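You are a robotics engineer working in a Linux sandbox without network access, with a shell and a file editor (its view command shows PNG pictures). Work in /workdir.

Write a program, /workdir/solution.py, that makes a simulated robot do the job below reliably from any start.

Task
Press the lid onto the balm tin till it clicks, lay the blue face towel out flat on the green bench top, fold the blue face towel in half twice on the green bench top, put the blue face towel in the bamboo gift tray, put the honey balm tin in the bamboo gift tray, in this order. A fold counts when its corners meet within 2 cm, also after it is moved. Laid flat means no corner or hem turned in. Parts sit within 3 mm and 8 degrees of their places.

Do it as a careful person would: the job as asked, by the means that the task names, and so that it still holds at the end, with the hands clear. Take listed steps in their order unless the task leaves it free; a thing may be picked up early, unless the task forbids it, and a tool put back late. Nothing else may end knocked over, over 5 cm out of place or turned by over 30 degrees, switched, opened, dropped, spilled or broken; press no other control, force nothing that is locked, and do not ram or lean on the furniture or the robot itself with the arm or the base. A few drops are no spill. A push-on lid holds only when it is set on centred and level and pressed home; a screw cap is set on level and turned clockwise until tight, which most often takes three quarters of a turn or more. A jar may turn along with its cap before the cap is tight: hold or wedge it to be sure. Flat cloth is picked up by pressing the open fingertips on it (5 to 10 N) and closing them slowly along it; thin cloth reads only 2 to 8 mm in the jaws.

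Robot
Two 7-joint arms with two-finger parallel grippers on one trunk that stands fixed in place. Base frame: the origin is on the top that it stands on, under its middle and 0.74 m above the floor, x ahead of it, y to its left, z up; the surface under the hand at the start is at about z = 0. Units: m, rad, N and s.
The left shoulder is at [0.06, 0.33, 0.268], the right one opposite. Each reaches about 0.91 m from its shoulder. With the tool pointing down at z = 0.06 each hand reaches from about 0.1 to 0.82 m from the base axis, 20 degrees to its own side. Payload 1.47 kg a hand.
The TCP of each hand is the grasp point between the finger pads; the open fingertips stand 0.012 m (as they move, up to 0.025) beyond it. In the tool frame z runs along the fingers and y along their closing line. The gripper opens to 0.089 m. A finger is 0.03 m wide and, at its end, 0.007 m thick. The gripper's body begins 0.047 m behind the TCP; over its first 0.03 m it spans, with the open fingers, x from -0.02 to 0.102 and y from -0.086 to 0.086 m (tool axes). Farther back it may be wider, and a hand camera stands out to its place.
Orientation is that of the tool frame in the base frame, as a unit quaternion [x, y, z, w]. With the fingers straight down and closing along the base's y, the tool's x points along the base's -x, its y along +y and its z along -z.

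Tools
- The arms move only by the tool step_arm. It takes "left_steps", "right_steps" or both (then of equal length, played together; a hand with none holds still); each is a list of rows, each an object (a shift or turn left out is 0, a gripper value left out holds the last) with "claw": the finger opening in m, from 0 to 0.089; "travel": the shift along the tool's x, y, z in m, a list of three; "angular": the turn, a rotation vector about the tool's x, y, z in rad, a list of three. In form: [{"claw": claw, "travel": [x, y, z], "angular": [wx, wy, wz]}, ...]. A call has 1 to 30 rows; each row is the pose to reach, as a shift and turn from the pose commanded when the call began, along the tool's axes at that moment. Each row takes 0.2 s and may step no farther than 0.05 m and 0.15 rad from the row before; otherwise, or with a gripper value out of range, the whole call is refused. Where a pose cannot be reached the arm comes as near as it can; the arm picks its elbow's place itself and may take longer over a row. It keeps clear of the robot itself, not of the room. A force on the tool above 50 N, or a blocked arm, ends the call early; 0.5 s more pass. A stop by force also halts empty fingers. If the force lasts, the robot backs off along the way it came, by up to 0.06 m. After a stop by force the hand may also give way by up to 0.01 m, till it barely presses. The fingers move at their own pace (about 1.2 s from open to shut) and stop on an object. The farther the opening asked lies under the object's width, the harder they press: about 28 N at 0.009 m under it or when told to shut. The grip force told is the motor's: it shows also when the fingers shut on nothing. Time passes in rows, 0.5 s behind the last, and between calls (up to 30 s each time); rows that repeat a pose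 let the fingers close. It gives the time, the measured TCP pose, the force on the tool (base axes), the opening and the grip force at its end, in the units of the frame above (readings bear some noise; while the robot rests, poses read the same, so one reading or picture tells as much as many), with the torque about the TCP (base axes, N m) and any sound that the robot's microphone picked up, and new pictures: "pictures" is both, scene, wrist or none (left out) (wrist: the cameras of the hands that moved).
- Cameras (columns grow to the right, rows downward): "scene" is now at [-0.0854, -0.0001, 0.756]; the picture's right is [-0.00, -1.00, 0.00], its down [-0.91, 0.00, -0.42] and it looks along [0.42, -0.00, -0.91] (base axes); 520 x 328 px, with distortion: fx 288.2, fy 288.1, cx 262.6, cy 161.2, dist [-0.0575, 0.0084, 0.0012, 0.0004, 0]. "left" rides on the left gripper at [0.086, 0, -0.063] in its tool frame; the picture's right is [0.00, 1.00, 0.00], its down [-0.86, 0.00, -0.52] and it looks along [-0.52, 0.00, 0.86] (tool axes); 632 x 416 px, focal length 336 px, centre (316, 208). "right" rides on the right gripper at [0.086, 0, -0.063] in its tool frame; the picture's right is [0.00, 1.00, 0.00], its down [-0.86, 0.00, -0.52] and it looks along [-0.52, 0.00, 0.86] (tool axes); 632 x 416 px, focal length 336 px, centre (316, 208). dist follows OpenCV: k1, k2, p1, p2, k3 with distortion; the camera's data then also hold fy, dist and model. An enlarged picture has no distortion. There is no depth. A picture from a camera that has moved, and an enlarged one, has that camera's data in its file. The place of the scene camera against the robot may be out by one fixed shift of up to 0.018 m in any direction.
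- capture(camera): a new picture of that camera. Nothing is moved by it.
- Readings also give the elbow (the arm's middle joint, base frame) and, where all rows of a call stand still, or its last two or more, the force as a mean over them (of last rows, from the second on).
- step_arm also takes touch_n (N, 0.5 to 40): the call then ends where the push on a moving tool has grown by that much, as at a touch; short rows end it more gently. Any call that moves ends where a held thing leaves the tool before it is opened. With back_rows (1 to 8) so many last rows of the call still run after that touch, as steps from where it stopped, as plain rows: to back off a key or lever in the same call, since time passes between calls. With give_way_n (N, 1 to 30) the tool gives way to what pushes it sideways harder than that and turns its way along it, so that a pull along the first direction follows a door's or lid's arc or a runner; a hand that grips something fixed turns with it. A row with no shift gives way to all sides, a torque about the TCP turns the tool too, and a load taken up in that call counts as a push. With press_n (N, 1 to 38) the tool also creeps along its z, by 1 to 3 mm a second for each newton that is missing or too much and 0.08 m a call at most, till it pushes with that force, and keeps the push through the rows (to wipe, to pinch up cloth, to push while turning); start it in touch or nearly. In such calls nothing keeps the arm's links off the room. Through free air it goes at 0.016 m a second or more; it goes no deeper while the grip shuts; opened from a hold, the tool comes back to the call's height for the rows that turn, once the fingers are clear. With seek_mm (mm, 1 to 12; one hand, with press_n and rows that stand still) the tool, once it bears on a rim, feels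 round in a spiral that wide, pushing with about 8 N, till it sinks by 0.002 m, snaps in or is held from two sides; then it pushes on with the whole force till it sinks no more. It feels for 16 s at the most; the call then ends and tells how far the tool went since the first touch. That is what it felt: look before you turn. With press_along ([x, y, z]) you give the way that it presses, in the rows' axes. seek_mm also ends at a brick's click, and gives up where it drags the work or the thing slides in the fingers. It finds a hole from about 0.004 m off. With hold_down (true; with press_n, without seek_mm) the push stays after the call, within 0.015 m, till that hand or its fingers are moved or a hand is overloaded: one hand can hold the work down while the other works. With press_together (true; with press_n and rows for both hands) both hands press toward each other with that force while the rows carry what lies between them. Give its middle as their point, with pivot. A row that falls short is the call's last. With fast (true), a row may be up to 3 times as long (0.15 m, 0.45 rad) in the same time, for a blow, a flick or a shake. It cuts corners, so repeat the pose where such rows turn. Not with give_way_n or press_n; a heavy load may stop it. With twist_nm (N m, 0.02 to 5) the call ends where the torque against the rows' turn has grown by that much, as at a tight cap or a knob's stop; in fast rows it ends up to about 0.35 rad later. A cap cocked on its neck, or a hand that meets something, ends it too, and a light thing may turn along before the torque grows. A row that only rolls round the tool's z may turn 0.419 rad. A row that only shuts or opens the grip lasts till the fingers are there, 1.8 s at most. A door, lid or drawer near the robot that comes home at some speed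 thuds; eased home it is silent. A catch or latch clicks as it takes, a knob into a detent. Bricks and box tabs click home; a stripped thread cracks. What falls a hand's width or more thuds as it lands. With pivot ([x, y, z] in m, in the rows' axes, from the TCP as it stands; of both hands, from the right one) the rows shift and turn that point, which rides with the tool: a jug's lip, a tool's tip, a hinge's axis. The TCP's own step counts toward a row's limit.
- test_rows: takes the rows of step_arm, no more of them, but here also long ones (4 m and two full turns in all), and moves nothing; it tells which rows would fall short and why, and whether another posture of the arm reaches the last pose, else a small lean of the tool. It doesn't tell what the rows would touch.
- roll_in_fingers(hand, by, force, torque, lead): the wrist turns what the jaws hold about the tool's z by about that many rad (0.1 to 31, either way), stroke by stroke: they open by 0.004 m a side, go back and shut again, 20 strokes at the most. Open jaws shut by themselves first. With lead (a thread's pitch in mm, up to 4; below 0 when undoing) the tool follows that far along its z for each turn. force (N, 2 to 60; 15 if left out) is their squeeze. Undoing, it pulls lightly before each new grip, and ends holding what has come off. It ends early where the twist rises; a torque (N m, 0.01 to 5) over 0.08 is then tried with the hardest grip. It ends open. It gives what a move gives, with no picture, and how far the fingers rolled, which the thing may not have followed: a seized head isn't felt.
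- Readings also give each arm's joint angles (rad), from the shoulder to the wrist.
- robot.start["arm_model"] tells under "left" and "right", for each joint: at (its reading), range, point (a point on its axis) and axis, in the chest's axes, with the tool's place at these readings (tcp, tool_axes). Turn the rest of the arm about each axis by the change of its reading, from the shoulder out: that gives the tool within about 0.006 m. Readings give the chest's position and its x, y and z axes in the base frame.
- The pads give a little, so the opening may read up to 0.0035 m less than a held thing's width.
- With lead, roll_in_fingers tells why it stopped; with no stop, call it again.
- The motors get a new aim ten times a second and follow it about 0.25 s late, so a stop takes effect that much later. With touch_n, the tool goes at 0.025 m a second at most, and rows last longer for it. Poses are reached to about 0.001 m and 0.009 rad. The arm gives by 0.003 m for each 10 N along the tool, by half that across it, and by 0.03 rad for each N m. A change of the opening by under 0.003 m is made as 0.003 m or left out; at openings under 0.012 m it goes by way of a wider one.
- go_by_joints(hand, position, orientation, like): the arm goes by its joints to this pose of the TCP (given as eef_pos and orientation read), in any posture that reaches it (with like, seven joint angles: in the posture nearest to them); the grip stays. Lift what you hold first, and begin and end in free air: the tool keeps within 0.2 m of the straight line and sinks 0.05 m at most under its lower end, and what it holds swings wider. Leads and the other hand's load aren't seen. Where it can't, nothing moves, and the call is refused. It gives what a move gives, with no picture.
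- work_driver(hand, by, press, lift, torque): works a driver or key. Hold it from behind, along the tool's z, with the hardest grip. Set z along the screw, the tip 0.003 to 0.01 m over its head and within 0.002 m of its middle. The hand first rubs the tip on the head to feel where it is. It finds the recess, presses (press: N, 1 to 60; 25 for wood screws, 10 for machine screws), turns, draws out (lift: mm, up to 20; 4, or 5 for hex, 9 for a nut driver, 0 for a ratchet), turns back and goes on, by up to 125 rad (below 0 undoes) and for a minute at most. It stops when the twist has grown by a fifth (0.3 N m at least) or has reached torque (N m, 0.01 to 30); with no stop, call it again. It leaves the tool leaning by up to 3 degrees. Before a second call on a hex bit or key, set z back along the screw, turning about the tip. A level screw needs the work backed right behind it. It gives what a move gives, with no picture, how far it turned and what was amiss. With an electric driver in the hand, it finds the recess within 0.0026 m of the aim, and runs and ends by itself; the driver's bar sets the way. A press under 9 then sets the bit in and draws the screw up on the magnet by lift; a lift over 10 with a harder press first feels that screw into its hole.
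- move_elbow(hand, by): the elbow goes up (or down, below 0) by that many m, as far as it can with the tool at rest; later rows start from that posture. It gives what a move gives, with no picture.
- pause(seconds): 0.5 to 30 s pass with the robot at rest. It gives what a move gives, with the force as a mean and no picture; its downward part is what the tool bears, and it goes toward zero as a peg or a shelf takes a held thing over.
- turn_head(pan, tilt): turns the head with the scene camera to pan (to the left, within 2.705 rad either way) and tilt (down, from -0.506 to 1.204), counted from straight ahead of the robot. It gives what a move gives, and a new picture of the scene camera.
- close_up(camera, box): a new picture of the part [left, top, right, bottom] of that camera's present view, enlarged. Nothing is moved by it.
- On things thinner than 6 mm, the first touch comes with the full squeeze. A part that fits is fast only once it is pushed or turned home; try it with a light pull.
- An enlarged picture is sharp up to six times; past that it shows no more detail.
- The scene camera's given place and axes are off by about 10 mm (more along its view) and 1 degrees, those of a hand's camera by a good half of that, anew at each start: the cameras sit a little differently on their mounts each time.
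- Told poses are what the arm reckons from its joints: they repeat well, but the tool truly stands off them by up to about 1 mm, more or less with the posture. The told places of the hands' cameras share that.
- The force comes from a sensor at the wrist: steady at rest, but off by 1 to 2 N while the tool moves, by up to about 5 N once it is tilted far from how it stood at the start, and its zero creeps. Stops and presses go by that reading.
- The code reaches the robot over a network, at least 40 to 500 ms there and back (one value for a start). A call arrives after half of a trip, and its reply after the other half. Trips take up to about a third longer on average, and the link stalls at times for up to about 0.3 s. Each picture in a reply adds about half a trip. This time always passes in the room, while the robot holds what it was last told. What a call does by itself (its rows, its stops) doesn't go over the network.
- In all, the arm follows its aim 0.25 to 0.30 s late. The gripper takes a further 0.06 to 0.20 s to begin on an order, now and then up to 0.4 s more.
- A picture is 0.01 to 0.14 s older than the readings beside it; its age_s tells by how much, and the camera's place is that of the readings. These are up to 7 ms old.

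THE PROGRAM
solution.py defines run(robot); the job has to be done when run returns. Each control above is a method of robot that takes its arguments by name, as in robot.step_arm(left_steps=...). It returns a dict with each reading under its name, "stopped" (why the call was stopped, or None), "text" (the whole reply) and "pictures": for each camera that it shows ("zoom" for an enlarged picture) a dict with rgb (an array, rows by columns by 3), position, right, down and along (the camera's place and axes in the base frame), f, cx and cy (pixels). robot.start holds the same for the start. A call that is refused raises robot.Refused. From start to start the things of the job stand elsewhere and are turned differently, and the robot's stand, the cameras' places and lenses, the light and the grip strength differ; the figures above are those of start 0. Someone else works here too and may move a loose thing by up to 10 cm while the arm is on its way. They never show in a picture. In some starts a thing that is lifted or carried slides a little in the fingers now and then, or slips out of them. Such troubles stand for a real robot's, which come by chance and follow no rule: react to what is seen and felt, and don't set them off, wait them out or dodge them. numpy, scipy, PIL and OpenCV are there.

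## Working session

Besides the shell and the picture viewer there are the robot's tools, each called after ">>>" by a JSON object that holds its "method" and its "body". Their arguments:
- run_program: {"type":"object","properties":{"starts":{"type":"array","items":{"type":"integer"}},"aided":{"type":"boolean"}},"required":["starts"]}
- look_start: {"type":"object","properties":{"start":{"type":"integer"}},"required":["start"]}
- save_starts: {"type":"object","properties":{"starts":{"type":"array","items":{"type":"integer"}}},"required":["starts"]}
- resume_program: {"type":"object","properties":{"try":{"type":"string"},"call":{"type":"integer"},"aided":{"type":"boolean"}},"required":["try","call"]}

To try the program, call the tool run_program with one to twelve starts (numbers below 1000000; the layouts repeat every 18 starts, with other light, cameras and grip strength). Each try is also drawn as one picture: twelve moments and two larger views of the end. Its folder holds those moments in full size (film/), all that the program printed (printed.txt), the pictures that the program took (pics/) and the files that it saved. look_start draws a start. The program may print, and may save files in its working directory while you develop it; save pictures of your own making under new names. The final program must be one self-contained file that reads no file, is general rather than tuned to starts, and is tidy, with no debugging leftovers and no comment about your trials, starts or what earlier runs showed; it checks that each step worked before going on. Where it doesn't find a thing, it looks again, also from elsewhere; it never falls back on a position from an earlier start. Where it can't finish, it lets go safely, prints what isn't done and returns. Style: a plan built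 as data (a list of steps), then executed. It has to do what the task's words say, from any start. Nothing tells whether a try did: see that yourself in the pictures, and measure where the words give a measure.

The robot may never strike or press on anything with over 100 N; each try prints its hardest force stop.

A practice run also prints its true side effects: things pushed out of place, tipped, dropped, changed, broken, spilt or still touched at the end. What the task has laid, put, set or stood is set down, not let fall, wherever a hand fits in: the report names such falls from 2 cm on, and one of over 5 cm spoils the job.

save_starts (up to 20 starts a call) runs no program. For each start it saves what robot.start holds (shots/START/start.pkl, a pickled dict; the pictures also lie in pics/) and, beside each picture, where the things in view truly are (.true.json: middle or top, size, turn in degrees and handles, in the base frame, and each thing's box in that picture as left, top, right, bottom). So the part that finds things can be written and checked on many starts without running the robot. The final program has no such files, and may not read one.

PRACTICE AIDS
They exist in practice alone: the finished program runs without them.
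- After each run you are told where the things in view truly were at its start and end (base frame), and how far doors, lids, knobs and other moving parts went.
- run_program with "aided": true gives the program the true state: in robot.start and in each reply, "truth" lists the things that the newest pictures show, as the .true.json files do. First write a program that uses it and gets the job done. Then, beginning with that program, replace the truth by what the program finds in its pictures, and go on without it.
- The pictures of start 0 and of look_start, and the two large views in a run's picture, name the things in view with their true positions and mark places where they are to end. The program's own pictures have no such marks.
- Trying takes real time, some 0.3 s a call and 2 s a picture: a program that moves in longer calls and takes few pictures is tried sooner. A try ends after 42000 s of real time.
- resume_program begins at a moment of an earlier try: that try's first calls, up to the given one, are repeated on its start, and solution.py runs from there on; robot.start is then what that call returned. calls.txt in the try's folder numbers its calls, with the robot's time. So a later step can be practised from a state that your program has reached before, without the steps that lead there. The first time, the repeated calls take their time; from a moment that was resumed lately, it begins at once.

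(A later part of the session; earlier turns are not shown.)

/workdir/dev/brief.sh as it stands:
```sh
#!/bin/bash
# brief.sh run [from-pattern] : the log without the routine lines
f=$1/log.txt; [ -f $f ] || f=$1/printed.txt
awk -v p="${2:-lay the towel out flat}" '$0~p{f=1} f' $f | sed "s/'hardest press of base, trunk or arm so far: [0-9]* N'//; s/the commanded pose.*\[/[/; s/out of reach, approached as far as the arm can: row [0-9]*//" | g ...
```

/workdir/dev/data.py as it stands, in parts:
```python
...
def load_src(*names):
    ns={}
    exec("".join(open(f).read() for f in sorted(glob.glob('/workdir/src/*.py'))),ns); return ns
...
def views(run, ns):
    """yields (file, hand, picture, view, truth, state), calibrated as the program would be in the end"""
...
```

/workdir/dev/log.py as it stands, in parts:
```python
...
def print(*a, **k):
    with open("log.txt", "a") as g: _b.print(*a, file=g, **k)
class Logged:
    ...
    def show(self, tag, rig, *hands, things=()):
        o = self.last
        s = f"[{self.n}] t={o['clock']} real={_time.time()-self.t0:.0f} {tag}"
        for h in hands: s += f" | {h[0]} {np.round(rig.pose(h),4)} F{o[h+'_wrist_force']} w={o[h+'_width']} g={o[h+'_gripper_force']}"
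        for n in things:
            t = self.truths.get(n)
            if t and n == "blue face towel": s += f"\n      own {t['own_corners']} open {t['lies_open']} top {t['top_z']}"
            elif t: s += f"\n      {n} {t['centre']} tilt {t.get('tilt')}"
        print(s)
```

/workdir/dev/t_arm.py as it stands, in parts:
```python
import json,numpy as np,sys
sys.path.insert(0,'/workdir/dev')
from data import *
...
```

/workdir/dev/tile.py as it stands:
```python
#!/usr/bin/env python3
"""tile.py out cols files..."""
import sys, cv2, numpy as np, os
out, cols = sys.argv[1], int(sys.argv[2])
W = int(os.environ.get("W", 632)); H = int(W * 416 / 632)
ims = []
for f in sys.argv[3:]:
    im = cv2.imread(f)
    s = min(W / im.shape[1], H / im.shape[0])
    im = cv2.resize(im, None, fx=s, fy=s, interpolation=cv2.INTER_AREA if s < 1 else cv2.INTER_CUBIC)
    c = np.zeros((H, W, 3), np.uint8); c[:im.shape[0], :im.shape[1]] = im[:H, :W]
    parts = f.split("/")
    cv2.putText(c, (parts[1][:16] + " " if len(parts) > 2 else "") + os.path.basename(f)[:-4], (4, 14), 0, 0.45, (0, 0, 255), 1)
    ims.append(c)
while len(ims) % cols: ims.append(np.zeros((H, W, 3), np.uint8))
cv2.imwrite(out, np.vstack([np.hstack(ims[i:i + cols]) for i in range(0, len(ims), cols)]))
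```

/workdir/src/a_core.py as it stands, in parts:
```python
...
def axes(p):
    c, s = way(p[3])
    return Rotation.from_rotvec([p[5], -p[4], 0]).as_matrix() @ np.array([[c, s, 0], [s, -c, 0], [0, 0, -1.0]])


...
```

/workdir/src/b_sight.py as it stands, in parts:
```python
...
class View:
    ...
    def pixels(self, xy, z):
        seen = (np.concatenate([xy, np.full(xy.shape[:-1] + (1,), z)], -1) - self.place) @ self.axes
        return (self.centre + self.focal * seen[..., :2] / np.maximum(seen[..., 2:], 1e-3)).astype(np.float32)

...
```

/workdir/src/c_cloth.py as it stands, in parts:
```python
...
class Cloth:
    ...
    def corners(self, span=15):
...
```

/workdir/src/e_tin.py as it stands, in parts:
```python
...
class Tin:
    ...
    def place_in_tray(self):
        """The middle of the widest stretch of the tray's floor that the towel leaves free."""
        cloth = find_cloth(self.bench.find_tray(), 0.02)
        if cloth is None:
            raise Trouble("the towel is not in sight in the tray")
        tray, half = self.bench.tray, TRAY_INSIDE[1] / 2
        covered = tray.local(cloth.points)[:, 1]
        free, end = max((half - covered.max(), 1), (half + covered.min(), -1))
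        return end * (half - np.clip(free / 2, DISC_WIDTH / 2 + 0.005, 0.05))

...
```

View /workdir/runs/039_start45/film.png

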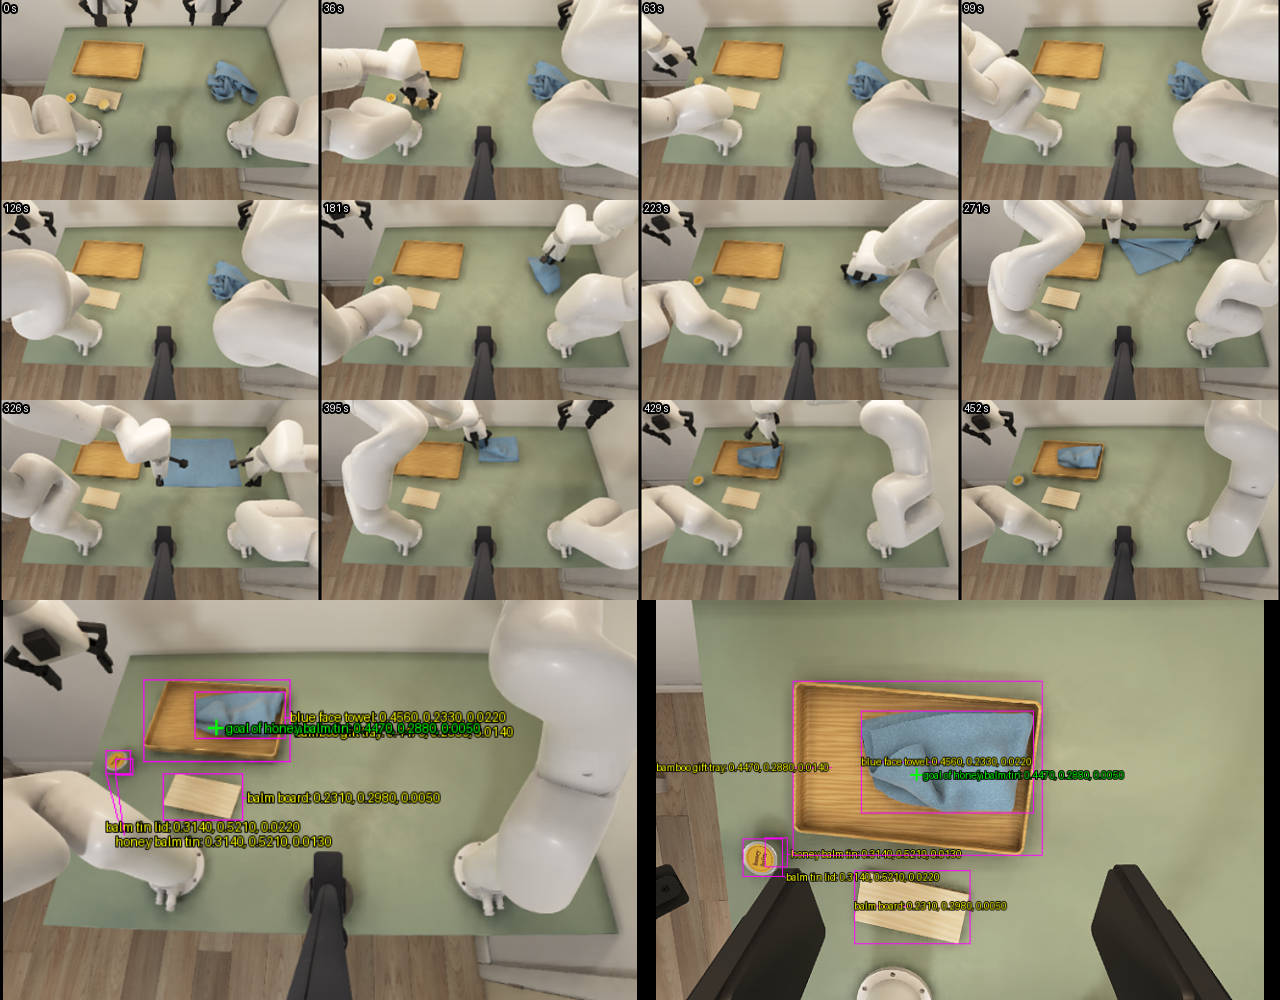

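```bash
cd /workdir && grep -h "walls" runs/039_start*/printed.txt; grep -n "grips\|go_by" runs/039_start45/printed.txt | head; sed -n 68,82p runs/039_start45/calls.txt; for s in 36 40 44; do echo == $s; W=200 dev/brief.sh runs/039_start$s | grep -v "^   OWN pinched\|^   OWN releas" | sed -n 1,14p; done
```

```text
   walls [ 0.696 -0.598] tray [0.469 0.287] [0.216 0.34 ] -7.67620849609375 zone [0.58  0.032]
   walls [ 0.69  -0.589] tray [0.462 0.332] [0.215 0.339] -6.437469482421875 zone [0.58  0.079]
   walls [ 0.69 -0.49] tray [0.466 0.381] [0.216 0.339] 6.403080940246582 zone [0.58  0.128]
   walls [ 0.69  -0.493] tray [0.477 0.398] [0.216 0.341] -8.056495666503906 zone [0.58  0.143]
   walls [ 0.693 -0.493] tray [0.46  0.432] [0.212 0.335] 3.8822035789489746 zone [0.58  0.182]
   walls [ 0.699 -0.802] tray [0.48  0.096] [0.216 0.343] -3.4605331420898438 zone [ 0.58  -0.153]
   walls [ 0.591 -0.691] tray [0.374 0.224] [0.216 0.34 ] -2.186920166015611 zone [ 0.491 -0.088]
   walls [ 0.687 -0.586] tray [0.447 0.289] [0.216 0.34 ] -4.963050842285156 zone [0.58  0.038]
   walls [ 0.699 -0.493] tray [0.454 0.431] [0.216 0.338] -0.6120376586914062 zone [0.58  0.187]
   walls [ 0.642 -0.493] tray [0.429 0.404] [0.216 0.34 ] -7.764259338378906 zone [0.542 0.149]
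   walls [ 0.693 -0.688] tray [0.448 0.196] [0.216 0.339] 0.5943247079849243 zone [ 0.58  -0.048]
   walls [ 0.642 -0.541] tray [0.405 0.387] [0.217 0.341] -1.8649673461914062 zone [0.542 0.14 ]
2:   [1] go_by_joints  []
12:   [32] go_by_joints  []
25:   grips {'right': ([0.413, -0.29, 0.0, -0.33, 0.0, -0.0], 0.08)}
39:   grips {'right': ([0.42, -0.316, 0.0, 2.355, -0.0, 0.0], 0.03)}
54:   grips {'right': ([0.324, -0.241, 0.0, -0.432, 0.0, -0.0], 0.08)}
60:   grips {'left': ([0.414, -0.112, 0.0, -1.63, -0.0, -0.0], 0.065)}
75:   grips {'left': ([0.375, -0.079, 0.0, -1.113, 0.079, 0.036], 0.038), 'right': ([0.539, -0.414, 0.0, 2.028, 0.076, 0.043], 0.038)}
89:   grips {'left': ([0.307, 0.024, 0.0, -1.567, 0.087, -0.002], 0.038), 'right': ([0.308, -0.352, 0.0, 1.575, 0.087, 0.003], 0.038)}
106:   grips {'right': ([0.552, -0.362, 0.0, 0.037, -0.002, 0.153], 0.043000000000000003)}
120:   grips {'left': ([0.532, 0.016, 0.0, 0.024, 0.011, -0.249], 0.053000000000000005)}
68 138.8 s step_arm
69 141.0 s step_arm
70 141.3 s capture
71 146.0 s step_arm
72 149.8 s step_arm
73 153.6 s step_arm
74 153.8 s capture
75 159.6 s step_arm
76 160.8 s step_arm
77 162.0 s step_arm
78 167.2 s step_arm
79 172.0 s step_arm
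80 172.3 s capture
81 177.5 s step_arm
82 177.8 s capture
== 36
lay the towel out flat
   sight right [ 0.456 -0.356] -> [ 0.447 -0.375] [  98. -171.]
[65] t=117.5 real=132 pinched | r [ 0.42  -0.355  0.007 -0.639 -0.004 -0.007] F[-0.1, -0.6, 7.0] w=0.0163 g=24.1
  trouble: the towel's corner is not where it showed
   [72] step_arm  ['right hand  (row 1: the arm would meet the other arm; short by 0.024 m and 0.0 rad)']
  trouble: the right hand fell short
  trouble: the left hand fell short
lay the towel out flat
   sight right [ 0.362 -0.429] -> [ 0.365 -0.436] [ 47. 121.]
[87] t=167.2 real=327 pinched | r [ 0.369 -0.402  0.001  1.466  0.     0.   ] F[-1.9, 1.0, 9.1] w=0.01 g=26.4
   [90] go_by_joints  []
   [93] step_arm  ['left hand  (row 11: the arm would meet the other arm; short by 0.006 m and 0.017 rad)']
  trouble: the left hand fell short
   [94] step_arm  ['right hand  (row 1: the arm would meet the other arm; short by 0.026 m and 0.0 rad)']
== 40
lay the towel out flat
   sight right [ 0.516 -0.275] -> [ 0.503 -0.274] [ 123. -135.]
[69] t=145.5 real=163 pinched | r [ 0.471 -0.268  0.004 -0.102  0.004  0.004] F[0.8, 1.7, 6.7] w=0.0164 g=23.3
  trouble: the towel's corner is not where it showed
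   [76] step_arm  ['right hand  (row 1: the arm would meet the other arm; short by 0.009 m and 0.0 rad)']
  trouble: the right hand fell short
   [77] step_arm  ['right hand  (row 6: the arm would meet the other arm; short by 0.003 m and 0.0 rad)']
  trouble: step_arm was refused: row 1 steps farther than a row can; nothing moved
   [78] step_arm  ['left hand  (row 1: the arm would meet the other arm; short by 0.034 m and 0.0 rad)']
  trouble: the left hand fell short
lay the towel out flat
   [79] step_arm  ['left hand  (row 1: the arm would meet the other arm; short by 0.035 m and 0.0 rad)']
  trouble: the left hand fell short
   [80] step_arm  ['right hand  (row 1: the arm would meet the other arm; short by 0.029 m and 0.0 rad)']
== 44
lay the towel out flat
   sight right [ 0.426 -0.313] -> [ 0.43  -0.335] [ 125. -161.]
[84] t=160.6 real=179 pinched | r [ 0.398 -0.326  0.005 -0.318 -0.003 -0.006] F[-0.5, -2.2, 7.0] w=0.0125 g=21.6
  trouble: go_by_joints was refused: it found no way there; nothing moved
   [93] go_by_joints  []
[96] t=194.1 real=315 lies_in 1 False quad [ 0.198 -0.261  0.454 -0.317  0.448 -0.401  0.178 -0.401] sides [0.262 0.084 0.269 0.142] stray 0.0302 spread 0.241
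   OWN lies1 [[0.261, -0.342, 0.003], [0.339, -0.343, 0.002], [0.442, -0.336, 0.009], [0.204, -0.301, 0.003]] open 0.23 top 0.057 max h 241 3d 241
lay the towel out flat
   sight right [ 0.447 -0.418] -> [ 0.442 -0.417] [ 77. 163.]
[103] t=210.9 real=363 pinched | r [ 0.425 -0.388  0.003 -1.043 -0.005 -0.002] F[-1.3, -0.7, 5.0] w=0.0112 g=21.1
   [108] step_arm  ['left hand  (row 7: the arm would meet the other arm; short by 0.003 m and 0.017 rad)']
  trouble: the left hand fell short
[115] t=243.5 real=487 lies_in 1 False quad [ 0.234 -0.271  0.417 -0.304  0.449 -0.393  0.159 -0.399] sides [0.186 0.095 0.289 0.148] stray 0.0169 spread 0.208
   OWN lies1 [[0.27, -0.314, 0.002], [0.26, -0.391, 0.026], [0.41, -0.358, 0.003], [0.236, -0.369, 0.026]] open 0.2 top 0.063 max h 174 3d 176
```

```bash
cd /workdir && cat > dev/t_tips.py <<'E'
import sys; sys.path.insert(0,'/workdir/dev')
from data import *
ns=load_src(); np.set_printoptions(precision=3,suppress=True,linewidth=200)
ims=[]
for run in sys.argv[1:]:
    for f,h,p,v,T,st in views(run,ns):
        if h!='right' or v.place[2]<0.46 or abs(v.axes[2,2])<0.97: continue
        c=ns['find_cloth'](v,0.005)
        if not c or not c.whole: continue
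        own=np.array(T['blue face towel']['own_corners'])
        print(run,os.path.basename(f),'middle',c.middle)
        im=p['rgb'][...,::-1].copy()
        for k in c.corners():
            d=np.linalg.norm(own[:,:2]-k.place,axis=1)
            big=[b for b in c.corners(30) if ns['gap'](b.place,k.place)<0.02]
            print('   ',k.place,'open %.2f'%k.opening,'big %.2f'%(big[0].opening if big else 9),'dist %.3f'%ns['gap'](k.place,c.middle),'base %.2f'%ns['gap'](k.place,ns['BASE']['right']),'TRUE z=%.3f'%own[d.argmin(),2] if d.min()<0.018 else '')
            cv2.circle(im,tuple(int(round(x)) for x in v.pixels(k.place,0.005)),4,(255,0,255),1)
        for o in own:
            q=v.pixels(np.array(o[:2]),o[2]); cv2.drawMarker(im,tuple(int(round(x)) for x in np.clip(q,-50,900)),(0,0,255),cv2.MARKER_CROSS,9,1)
        m=v.pixels(c.middle,0.0).astype(int); x0,y0=np.clip(m-125,0,[632-250,416-250])
        im=im[y0:y0+250,x0:x0+250]; cv2.putText(im,run[-7:],(3,12),0,0.4,(0,0,0)); ims.append(im)
        break
while len(ims)%4: ims.append(ims[0]*0)
cv2.imwrite('v/tips.png',cv2.resize(np.vstack([np.hstack(ims[i:i+4]) for i in range(0,len(ims),4)]),None,fx=1.4,fy=1.4))
E
python3 dev/t_tips.py runs/039_start*
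```

```text
runs/039_start36 075_right.png middle [ 0.325 -0.327]
    [ 0.412 -0.261] open 2.18 big 9.00 dist 0.109 base 0.36 
    [ 0.38  -0.226] open 1.97 big 1.62 dist 0.115 base 0.34 
    [ 0.319 -0.204] open 1.72 big 1.60 dist 0.123 base 0.29 
    [ 0.252 -0.289] open 2.02 big 9.00 dist 0.083 base 0.20 
    [ 0.223 -0.333] open 1.94 big 9.00 dist 0.102 base 0.16 
    [ 0.184 -0.369] open 1.70 big 1.35 dist 0.147 base 0.13 
    [ 0.214 -0.411] open 2.15 big 9.00 dist 0.139 base 0.17 
    [ 0.456 -0.356] open 1.50 big 1.44 dist 0.134 base 0.40 
runs/039_start38 083_right.png middle [ 0.334 -0.294]
    [ 0.384 -0.189] open 1.97 big 9.00 dist 0.116 base 0.35 TRUE z=0.034
    [ 0.321 -0.172] open 1.50 big 1.38 dist 0.122 base 0.30 
    [ 0.187 -0.329] open 1.60 big 1.17 dist 0.151 base 0.13 
    [ 0.466 -0.318] open 1.70 big 1.47 dist 0.134 base 0.41 
runs/039_start39 090_right.png middle [ 0.415 -0.182]
    [ 0.548 -0.15 ] open 1.56 big 1.56 dist 0.137 base 0.52 
    [ 0.423 -0.075] open 1.90 big 9.00 dist 0.107 base 0.44 
    [ 0.361 -0.073] open 1.88 big 9.00 dist 0.122 base 0.40 
    [ 0.308 -0.168] open 2.04 big 9.00 dist 0.107 base 0.30 
    [ 0.305 -0.25 ] open 0.81 big 0.66 dist 0.129 base 0.26 
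    [ 0.347 -0.285] open 2.35 big 9.00 dist 0.123 base 0.29 
runs/039_start40 082_right.png middle [ 0.381 -0.241]
    [ 0.368 -0.119] open 1.54 big 1.32 dist 0.123 base 0.37 TRUE z=0.012
    [ 0.237 -0.267] open 1.63 big 1.31 dist 0.146 base 0.19 
    [ 0.263 -0.314] open 2.23 big 9.00 dist 0.139 base 0.20 
    [ 0.515 -0.275] open 1.48 big 1.33 dist 0.139 base 0.46 
runs/039_start41 083_right.png middle [ 0.317 -0.168]
    [ 0.418 -0.106] open 2.33 big 9.00 dist 0.118 base 0.42 
    [ 0.32 -0.06] open 2.12 big 2.03 dist 0.108 base 0.38 
    [ 0.252 -0.071] open 1.62 big 1.52 dist 0.117 base 0.32 
    [ 0.226 -0.164] open 2.02 big 9.00 dist 0.091 base 0.23 
    [ 0.224 -0.274] open 1.64 big 1.44 dist 0.142 base 0.17 
    [ 0.268 -0.295] open 2.29 big 9.00 dist 0.136 base 0.21 
    [ 0.444 -0.151] open 1.64 big 1.20 dist 0.127 base 0.42 
runs/039_start42 088_right.png middle [ 0.387 -0.428]
    [ 0.478 -0.373] open 2.05 big 9.00 dist 0.106 base 0.42 
    [ 0.384 -0.301] open 1.75 big 1.48 dist 0.127 base 0.33 
    [ 0.242 -0.463] open 1.59 big 1.08 dist 0.150 base 0.23 
    [ 0.523 -0.456] open 1.56 big 1.34 dist 0.138 base 0.48 
runs/039_start44 099_right.png middle [ 0.295 -0.314]
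    [ 0.362 -0.241] open 2.02 big 9.00 dist 0.099 base 0.31 
    [ 0.315 -0.217] open 2.03 big 9.00 dist 0.099 base 0.28 
    [ 0.257 -0.207] open 1.64 big 9.00 dist 0.113 base 0.23 
    [ 0.189 -0.284] open 1.79 big 9.00 dist 0.110 base 0.14 
    [ 0.177 -0.353] open 1.12 big 0.60 dist 0.124 base 0.12 
    [ 0.427 -0.314] open 1.08 big 1.22 dist 0.132 base 0.37 
runs/039_start45 083_right.png middle [ 0.311 -0.314]
    [ 0.425 -0.256] open 1.93 big 9.00 dist 0.128 base 0.37 
    [ 0.366 -0.221] open 1.94 big 9.00 dist 0.108 base 0.32 
    [ 0.316 -0.204] open 2.06 big 9.00 dist 0.110 base 0.29 
    [ 0.248 -0.212] open 1.86 big 9.00 dist 0.119 base 0.22 
    [ 0.22  -0.322] open 1.91 big 9.00 dist 0.091 base 0.16 
    [ 0.228 -0.365] open 2.11 big 9.00 dist 0.097 base 0.17 
    [ 0.205 -0.409] open 1.69 big 1.32 dist 0.142 base 0.17 
    [ 0.25  -0.439] open 2.11 big 9.00 dist 0.139 base 0.22 
    [ 0.447 -0.302] open 1.58 big 9.00 dist 0.137 base 0.39 
runs/039_start46 078_right.png middle [ 0.412 -0.151]
    [ 0.348 -0.047] open 1.67 big 1.50 dist 0.122 base 0.40 
    [ 0.331 -0.151] open 2.17 big 9.00 dist 0.081 base 0.32 
    [ 0.319 -0.214] open 2.18 big 9.00 dist 0.113 base 0.28 
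    [ 0.313 -0.262] open 1.64 big 1.32 dist 0.149 base 0.26 
    [ 0.54  -0.133] open 1.88 big 1.27 dist 0.129 base 0.52 
runs/039_start48 081_right.png middle [ 0.368 -0.259]
    [ 0.418 -0.156] open 1.87 big 1.75 dist 0.115 base 0.40 TRUE z=0.003
    [ 0.36  -0.132] open 1.59 big 1.32 dist 0.128 base 0.36 
    [ 0.3   -0.217] open 2.19 big 9.00 dist 0.081 base 0.27 
    [ 0.263 -0.263] open 2.13 big 9.00 dist 0.106 base 0.21 
    [ 0.222 -0.294] open 1.58 big 1.29 dist 0.150 base 0.17 
    [ 0.254 -0.337] open 2.24 big 9.00 dist 0.138 base 0.19 
    [ 0.502 -0.285] open 1.57 big 1.41 dist 0.136 base 0.44 
runs/039_start49 102_right.png middle [ 0.405 -0.353]
    [ 0.492 -0.294] open 2.31 big 9.00 dist 0.105 base 0.43 
    [ 0.402 -0.229] open 1.71 big 1.55 dist 0.124 base 0.36 
    [ 0.334 -0.312] open 2.22 big 9.00 dist 0.082 base 0.27 
    [ 0.309 -0.357] open 2.13 big 9.00 dist 0.096 base 0.25 
    [ 0.264 -0.391] open 1.66 big 1.32 dist 0.145 base 0.21 
    [ 0.29  -0.431] open 2.23 big 9.00 dist 0.139 base 0.25 
    [ 0.529 -0.381] open 1.32 big 1.47 dist 0.127 base 0.47 
```

View /workdir/v/tips.png

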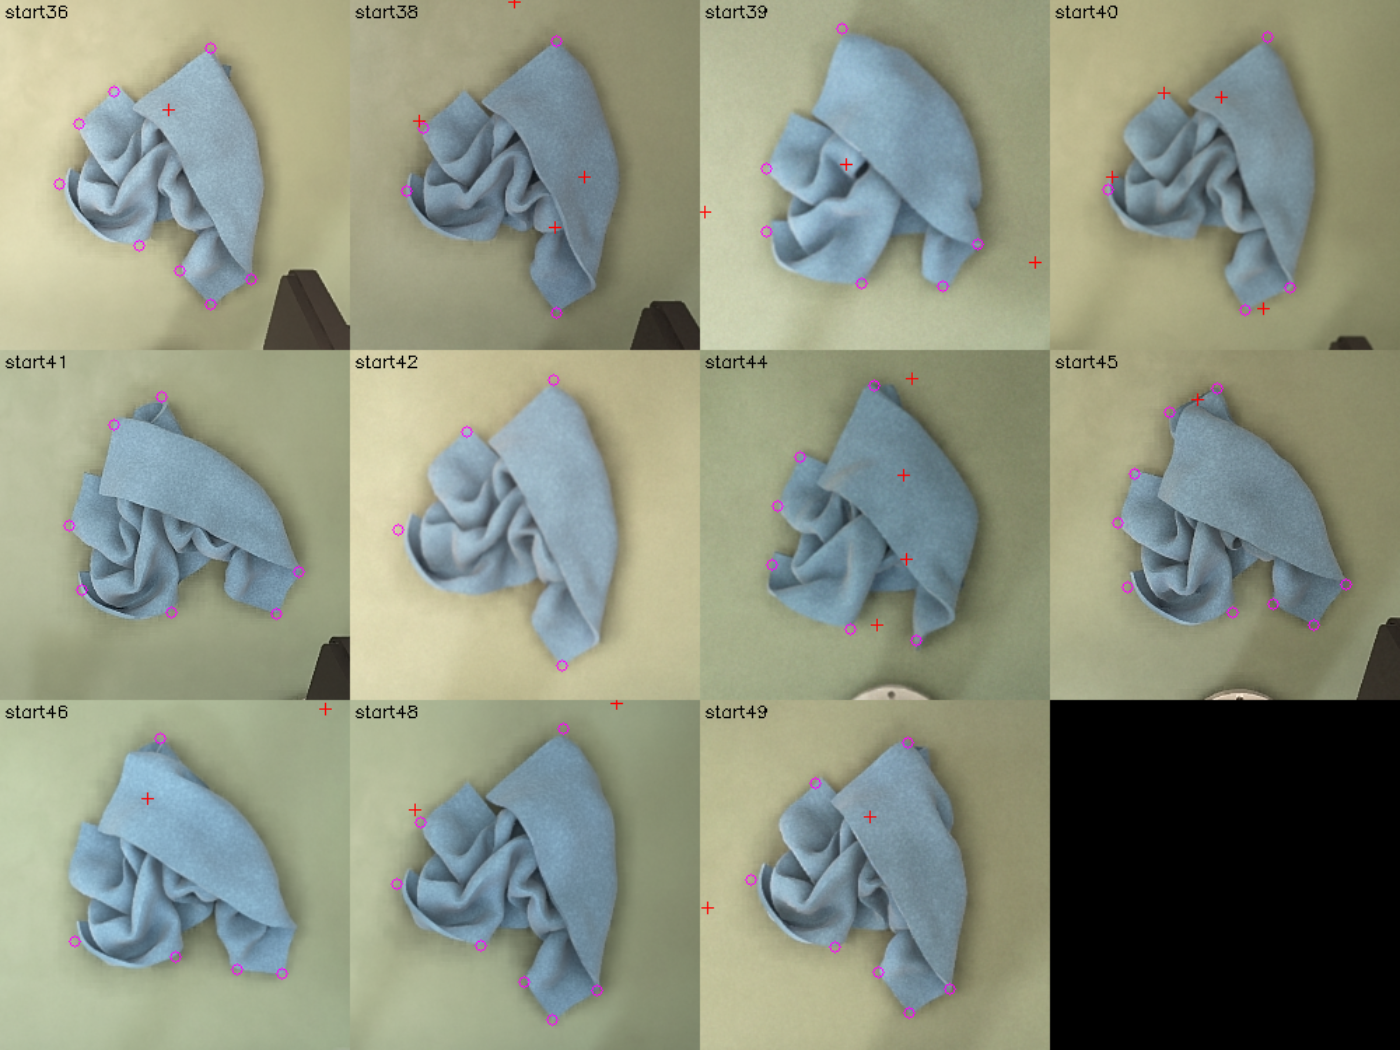

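```bash
cd /workdir && cat > dev/folds.py <<'E'
import sys,re,os,numpy as np
np.set_printoptions(precision=0,suppress=True,linewidth=220)
# A = near left, B = far left, C = far right, D = near right, as the towel last lay flat
for run in sys.argv[1:]:
    f=run+'/log.txt' if os.path.exists(run+'/log.txt') else run+'/printed.txt'
    order=None; stage=''; print('==',run)
    fmt=lambda v:'(%3.0f %3.0f z%2.0f)'%tuple(v)
    for l in open(f):
        if not l.startswith((' ','[')): stage=l.strip()
        m=re.match(r'\s+OWN (\w+) (\[\[.*\]\])',l)
        if 'pinched' in l and '|' in l: ws=re.findall(r'w=([\d.]+) g=([\d.]+)',l)
        if 'lies_in' in l or 'packed' in l and l.startswith('['): verdict='True' in l; sides=re.findall(r'sides \[(.*?)\] stray ([\d.]+)',l)
        if not m: continue
        tag,o=m[1],np.array(eval(m[2]))*1000
        if tag=='lies1' and verdict:
            c=o.mean(0); order=np.argsort([-(np.arctan2(p[1]-c[1],p[0]-c[0])) for p in o])
        if order is None: continue
        A,B,C,D=o[order]; rel=lambda p,q:np.r_[(p-q)[:2],p[2]]
        if tag=='lies2' and stage=='fold the towel in half': print('  fold1',verdict,ws,'A-B',fmt(rel(A,B)),'D-C',fmt(rel(D,C)),'B',B[:2],'C',C[:2],sides)
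        if tag=='lies4' and stage.endswith('again') or tag in('packed','end') and stage.startswith(('put','take')):
            d=o[:,None,:2]-o[None,:,:2]
            print('  %-6s'%tag,verdict,ws,'A',fmt(rel(A,B)),'D',fmt(rel(D,B)),'C',fmt(rel(C,B)),'Bz %.0f'%B[2],'max %.0f'%np.linalg.norm(d,axis=-1).max(),sides if tag=='lies4' else '')
E
python3 dev/folds.py runs/039_start*
```

```text
== runs/039_start36
  fold1 True [('0.0053', '17.5'), ('0.0048', '25.0')] A-B ( -4   0 z22) D-C (  0  13 z13) B [580.  35.] C [ 580. -382.] [('0.147 0.414 0.149 0.416', '0.0036')]
  lies4  True [('0.0065', '23.1')] A (  1   1 z16) D (-18   6 z15) C (-17 -13 z22) Bz 3 max 23 [('0.142 0.206 0.149 0.209', '0.0080')]
  packed True [('0.01', '23.9')] A (  0   0 z14) D (-16  10 z19) C (-21  -2 z31) Bz 8 max 21 
  end    True [('0.01', '23.9')] A (  0   0 z14) D (-16  10 z19) C (-21  -2 z31) Bz 8 max 21 
== runs/039_start38
== runs/039_start39
== runs/039_start40
== runs/039_start41
  fold1 False [('0.0048', '17.3'), ('0.0044', '27.6')] A-B (-47   2 z11) D-C (-39  11 z16) B [582. 182.] C [ 602. -235.] [('0.169 0.41  0.169 0.422', '0.0051')]
  fold1 True [('0.0044', '9.7'), ('0.0044', '27.8')] A-B (  1  -1 z12) D-C ( 10   9 z19) B [637. 174.] C [ 569. -234.] [('0.144 0.415 0.147 0.417', '0.0080')]
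  lies4  True [('0.008', '24.9')] A (  1   0 z 9) D ( -4  -1 z15) C (-12  -7 z23) Bz 3 max 15 [('0.142 0.204 0.151 0.203', '0.0027')]
  packed True [('0.014', '24.3')] A (  2   4 z13) D ( -3   2 z20) C ( -2 -10 z26) Bz 8 max 15 
  end    True [('0.014', '24.3')] A (  2   4 z13) D ( -3   2 z20) C ( -2 -10 z26) Bz 8 max 15 
== runs/039_start42
  fold1 True [('0.0053', '15.3'), ('0.0053', '14.3')] A-B ( -7   2 z25) D-C (  8  16 z19) B [ 574. -149.] C [ 581. -568.] [('0.145 0.418 0.148 0.418', '0.0054')]
  lies4  True [('0.0063', '20.6')] A ( -2   4 z12) D (-16   2 z15) C (-19 -10 z23) Bz 3 max 22 [('0.141 0.206 0.149 0.211', '0.0026')]
  packed True [('0.0092', '23.4')] A (  1   2 z15) D (-13   5 z19) C (-15   1 z26) Bz 8 max 16 
  end    True [('0.0092', '23.4')] A (  1   2 z15) D (-13   5 z19) C (-15   1 z26) Bz 8 max 16 
== runs/039_start44
== runs/039_start45
  fold1 True [('0.0043', '27.8'), ('0.0043', '27.7')] A-B ( -1   2 z14) D-C (  6  15 z22) B [578.  41.] C [ 577. -376.] [('0.145 0.414 0.149 0.42 ', '0.0057')]
  lies4  True [('0.0072', '18.0')] A (  0   1 z 9) D (  7  -2 z11) C ( -7 -17 z26) Bz 3 max 21 [('0.155 0.208 0.15  0.207', '0.0039')]
  packed False [('0.0092', '25.9')] A ( 32 211 z 8) D ( 42 209 z 9) C ( 28 194 z26) Bz 7 max 213 
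== runs/039_start46
  fold1 True [('0.0048', '19.0'), ('0.0045', '27.9')] A-B ( -3   4 z15) D-C (  2  14 z19) B [583. 189.] C [ 607. -223.] [('0.146 0.417 0.145 0.413', '0.0052')]
  lies4  True [('0.0064', '16.9')] A ( -3   4 z10) D (  0   3 z16) C (  1 -13 z23) Bz 4 max 17 [('0.152 0.209 0.152 0.206', '0.0084')]
  packed True [('0.0081', '19.9')] A ( -1   7 z14) D (  2   7 z19) C (  8 -15 z26) Bz 8 max 24 
  end    True [('0.0081', '19.9')] A ( -1   7 z14) D (  2   7 z19) C (  8 -15 z26) Bz 8 max 24 
== runs/039_start48
  fold1 True [('0.004', '10.0'), ('0.0048', '18.0')] A-B (  2   5 z13) D-C ( 10  13 z13) B [542. 152.] C [ 552. -265.] [('0.145 0.418 0.147 0.419', '0.0061')]
  lies4  True [('0.0079', '26.9')] A (  1   5 z 8) D ( 10   6 z13) C (  1   4 z24) Bz 3 max 12 [('0.154 0.206 0.149 0.202', '0.0025')]
  packed True [('0.0117', '25.9')] A (  2  24 z 8) D ( 14  20 z13) C (  9  20 z24) Bz 8 max 24 
  end    True [('0.0117', '25.9')] A (  2  24 z 8) D ( 14  20 z13) C (  9  20 z24) Bz 8 max 24 
== runs/039_start49
  fold1 True [('0.0053', '15.0'), ('0.0047', '23.7')] A-B ( -7   0 z27) D-C (  8  15 z18) B [579. -51.] C [ 594. -467.] [('0.146 0.414 0.148 0.417', '0.0055')]
  lies4  True [('0.0068', '15.7')] A ( -2   1 z19) D (-17   9 z12) C (-27   7 z21) Bz 3 max 28 [('0.141 0.21  0.149 0.204', '0.0119')]
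  packed False [('0.0087', '24.1')] A ( 72 187 z15) D ( 56 202 z 8) C ( 52 203 z19) Bz 7 max 210 
  end    False [('0.0087', '24.1')] A ( 72 187 z15) D ( 56 202 z 8) C ( 52 203 z19) Bz 7 max 210 
== runs/039_start50
```

```bash
cd /workdir && ls runs/039_start42/pics | tail -32 | tr '\n' ' '; cd runs/039_start42/pics; F=$(ls | grep png | sort -n | tail -24 | head -18); cd /workdir; W=480 dev/tile.py v/t.png 3 $(for f in $F; do echo runs/039_start42/pics/$f; done | sed -n 3,17p)
```

```text
183_scene.json 183_scene.png 188_right.json 188_right.png 190_right.json 190_right.png 196_scene.json 196_scene.png 198_right.json 198_right.png 200_scene.json 200_scene.png 204_right.json 204_right.png 207_left.json 207_left.png 209_left.json 209_left.png 215_scene.json 215_scene.png 217_scene.json 217_scene.png 221_left.json 221_left.png 223_left.json 223_left.png 225_left.json 225_left.png 235_left.json 235_left.png 237_scene.json 237_scene.png 
```

View /workdir/v/t.png

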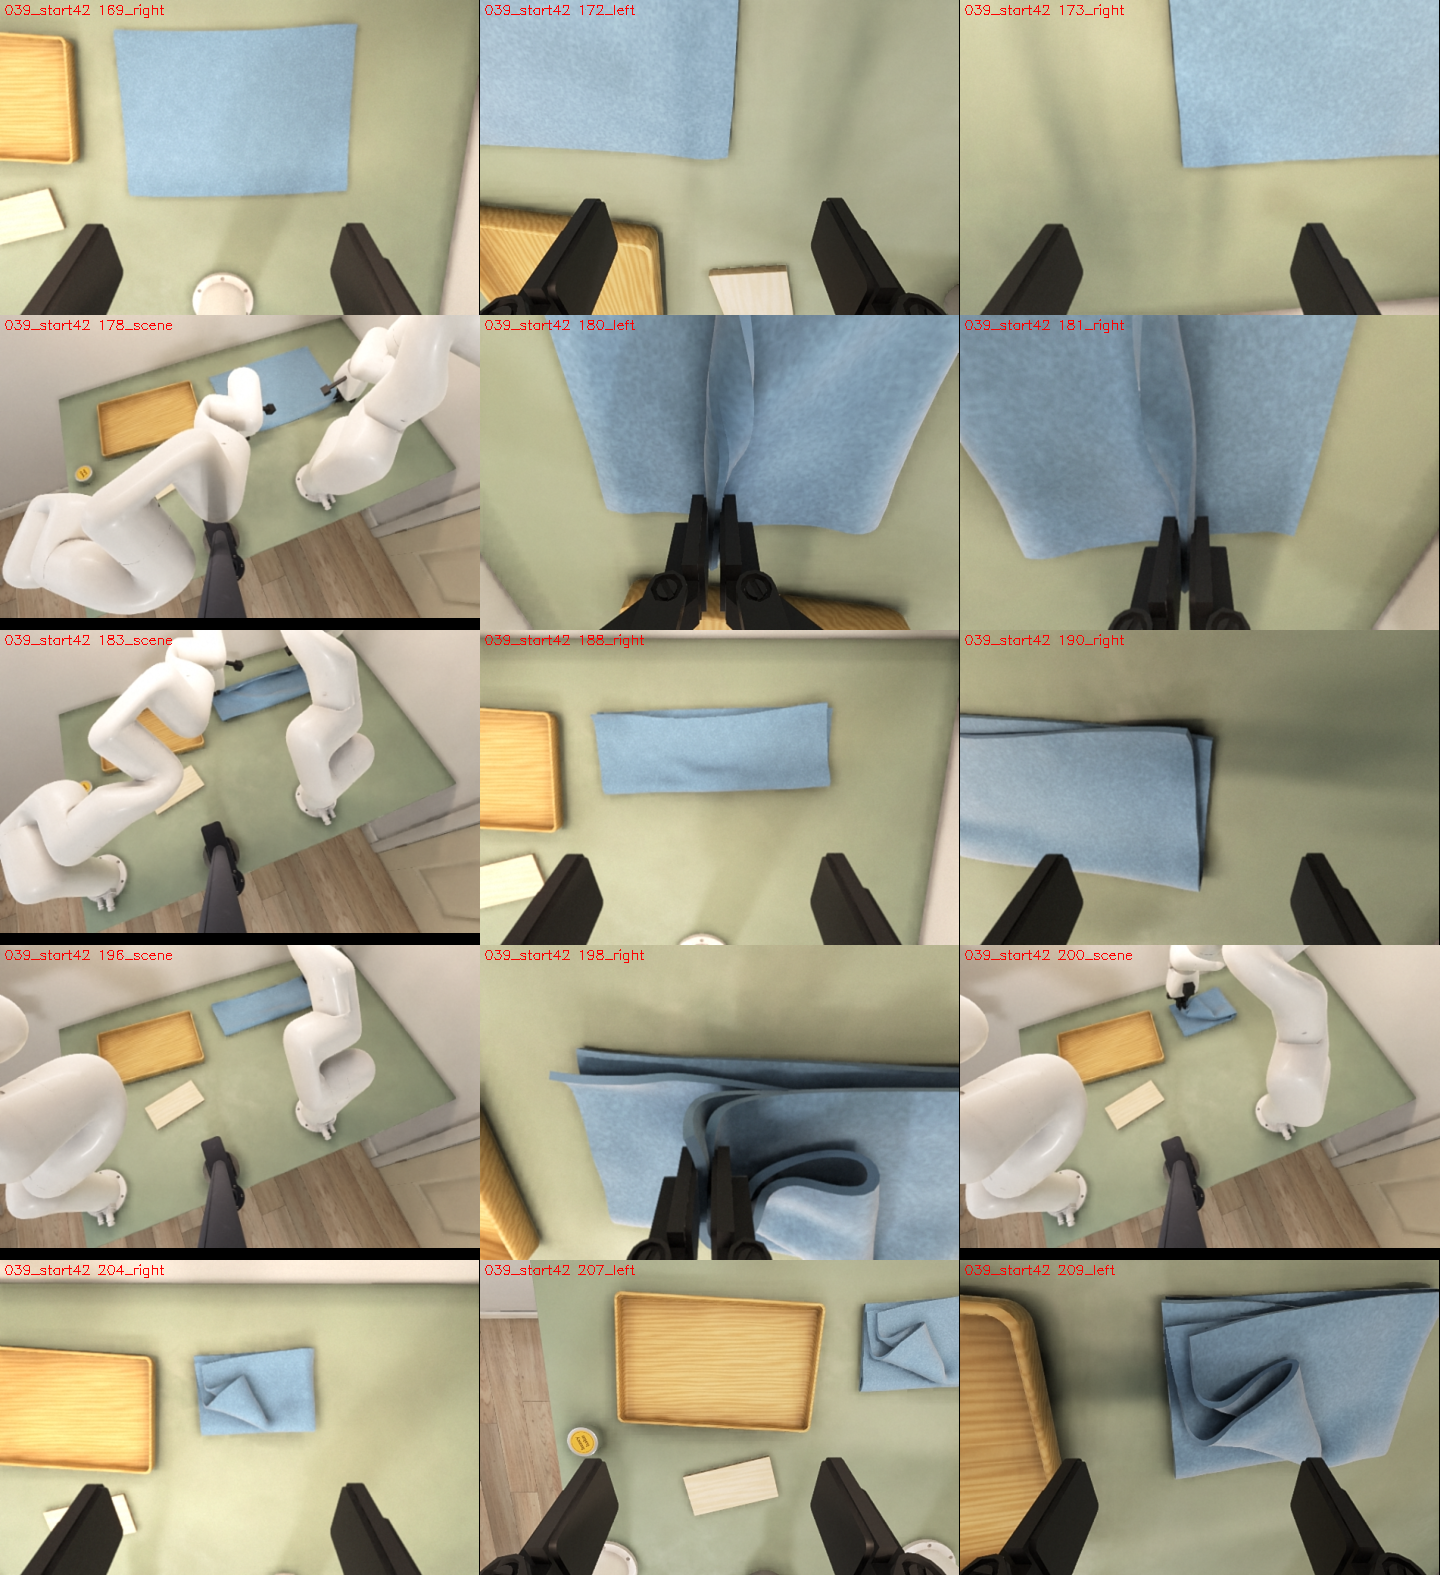

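```bash
cd /workdir && python3 - <<'E'
import glob,json,os,numpy as np,subprocess
files=[]
for s in (36,41,42,45,46,48,49):
    run=f'runs/039_start{s}'
    P=sorted(glob.glob(run+'/pics/*.png'),key=lambda f:int(os.path.basename(f).split('_')[0]))
    info=[(f,json.load(open(f[:-4]+'.json'))['position']) for f in P]
    # last right picture from low (fold 2 sight), then next left low picture (pack sight), next left high (packed)
    lows=[i for i,(f,p) in enumerate(info) if f.endswith('right.png') and p[2]<0.145]
    i=lows[-1]
    j=next(k for k in range(i,len(info)) if info[k][0].endswith('left.png') and info[k][1][2]<0.25)
    k=next(k for k in range(j,len(info)) if info[k][0].endswith('left.png') and info[k][1][2]>0.4)
    files+=[info[i][0],info[j][0],info[k][0]]
subprocess.run(['dev/tile.py','v/t.png','3']+files,env=dict(os.environ,W='400'))
E
```

```text
(no output)
```

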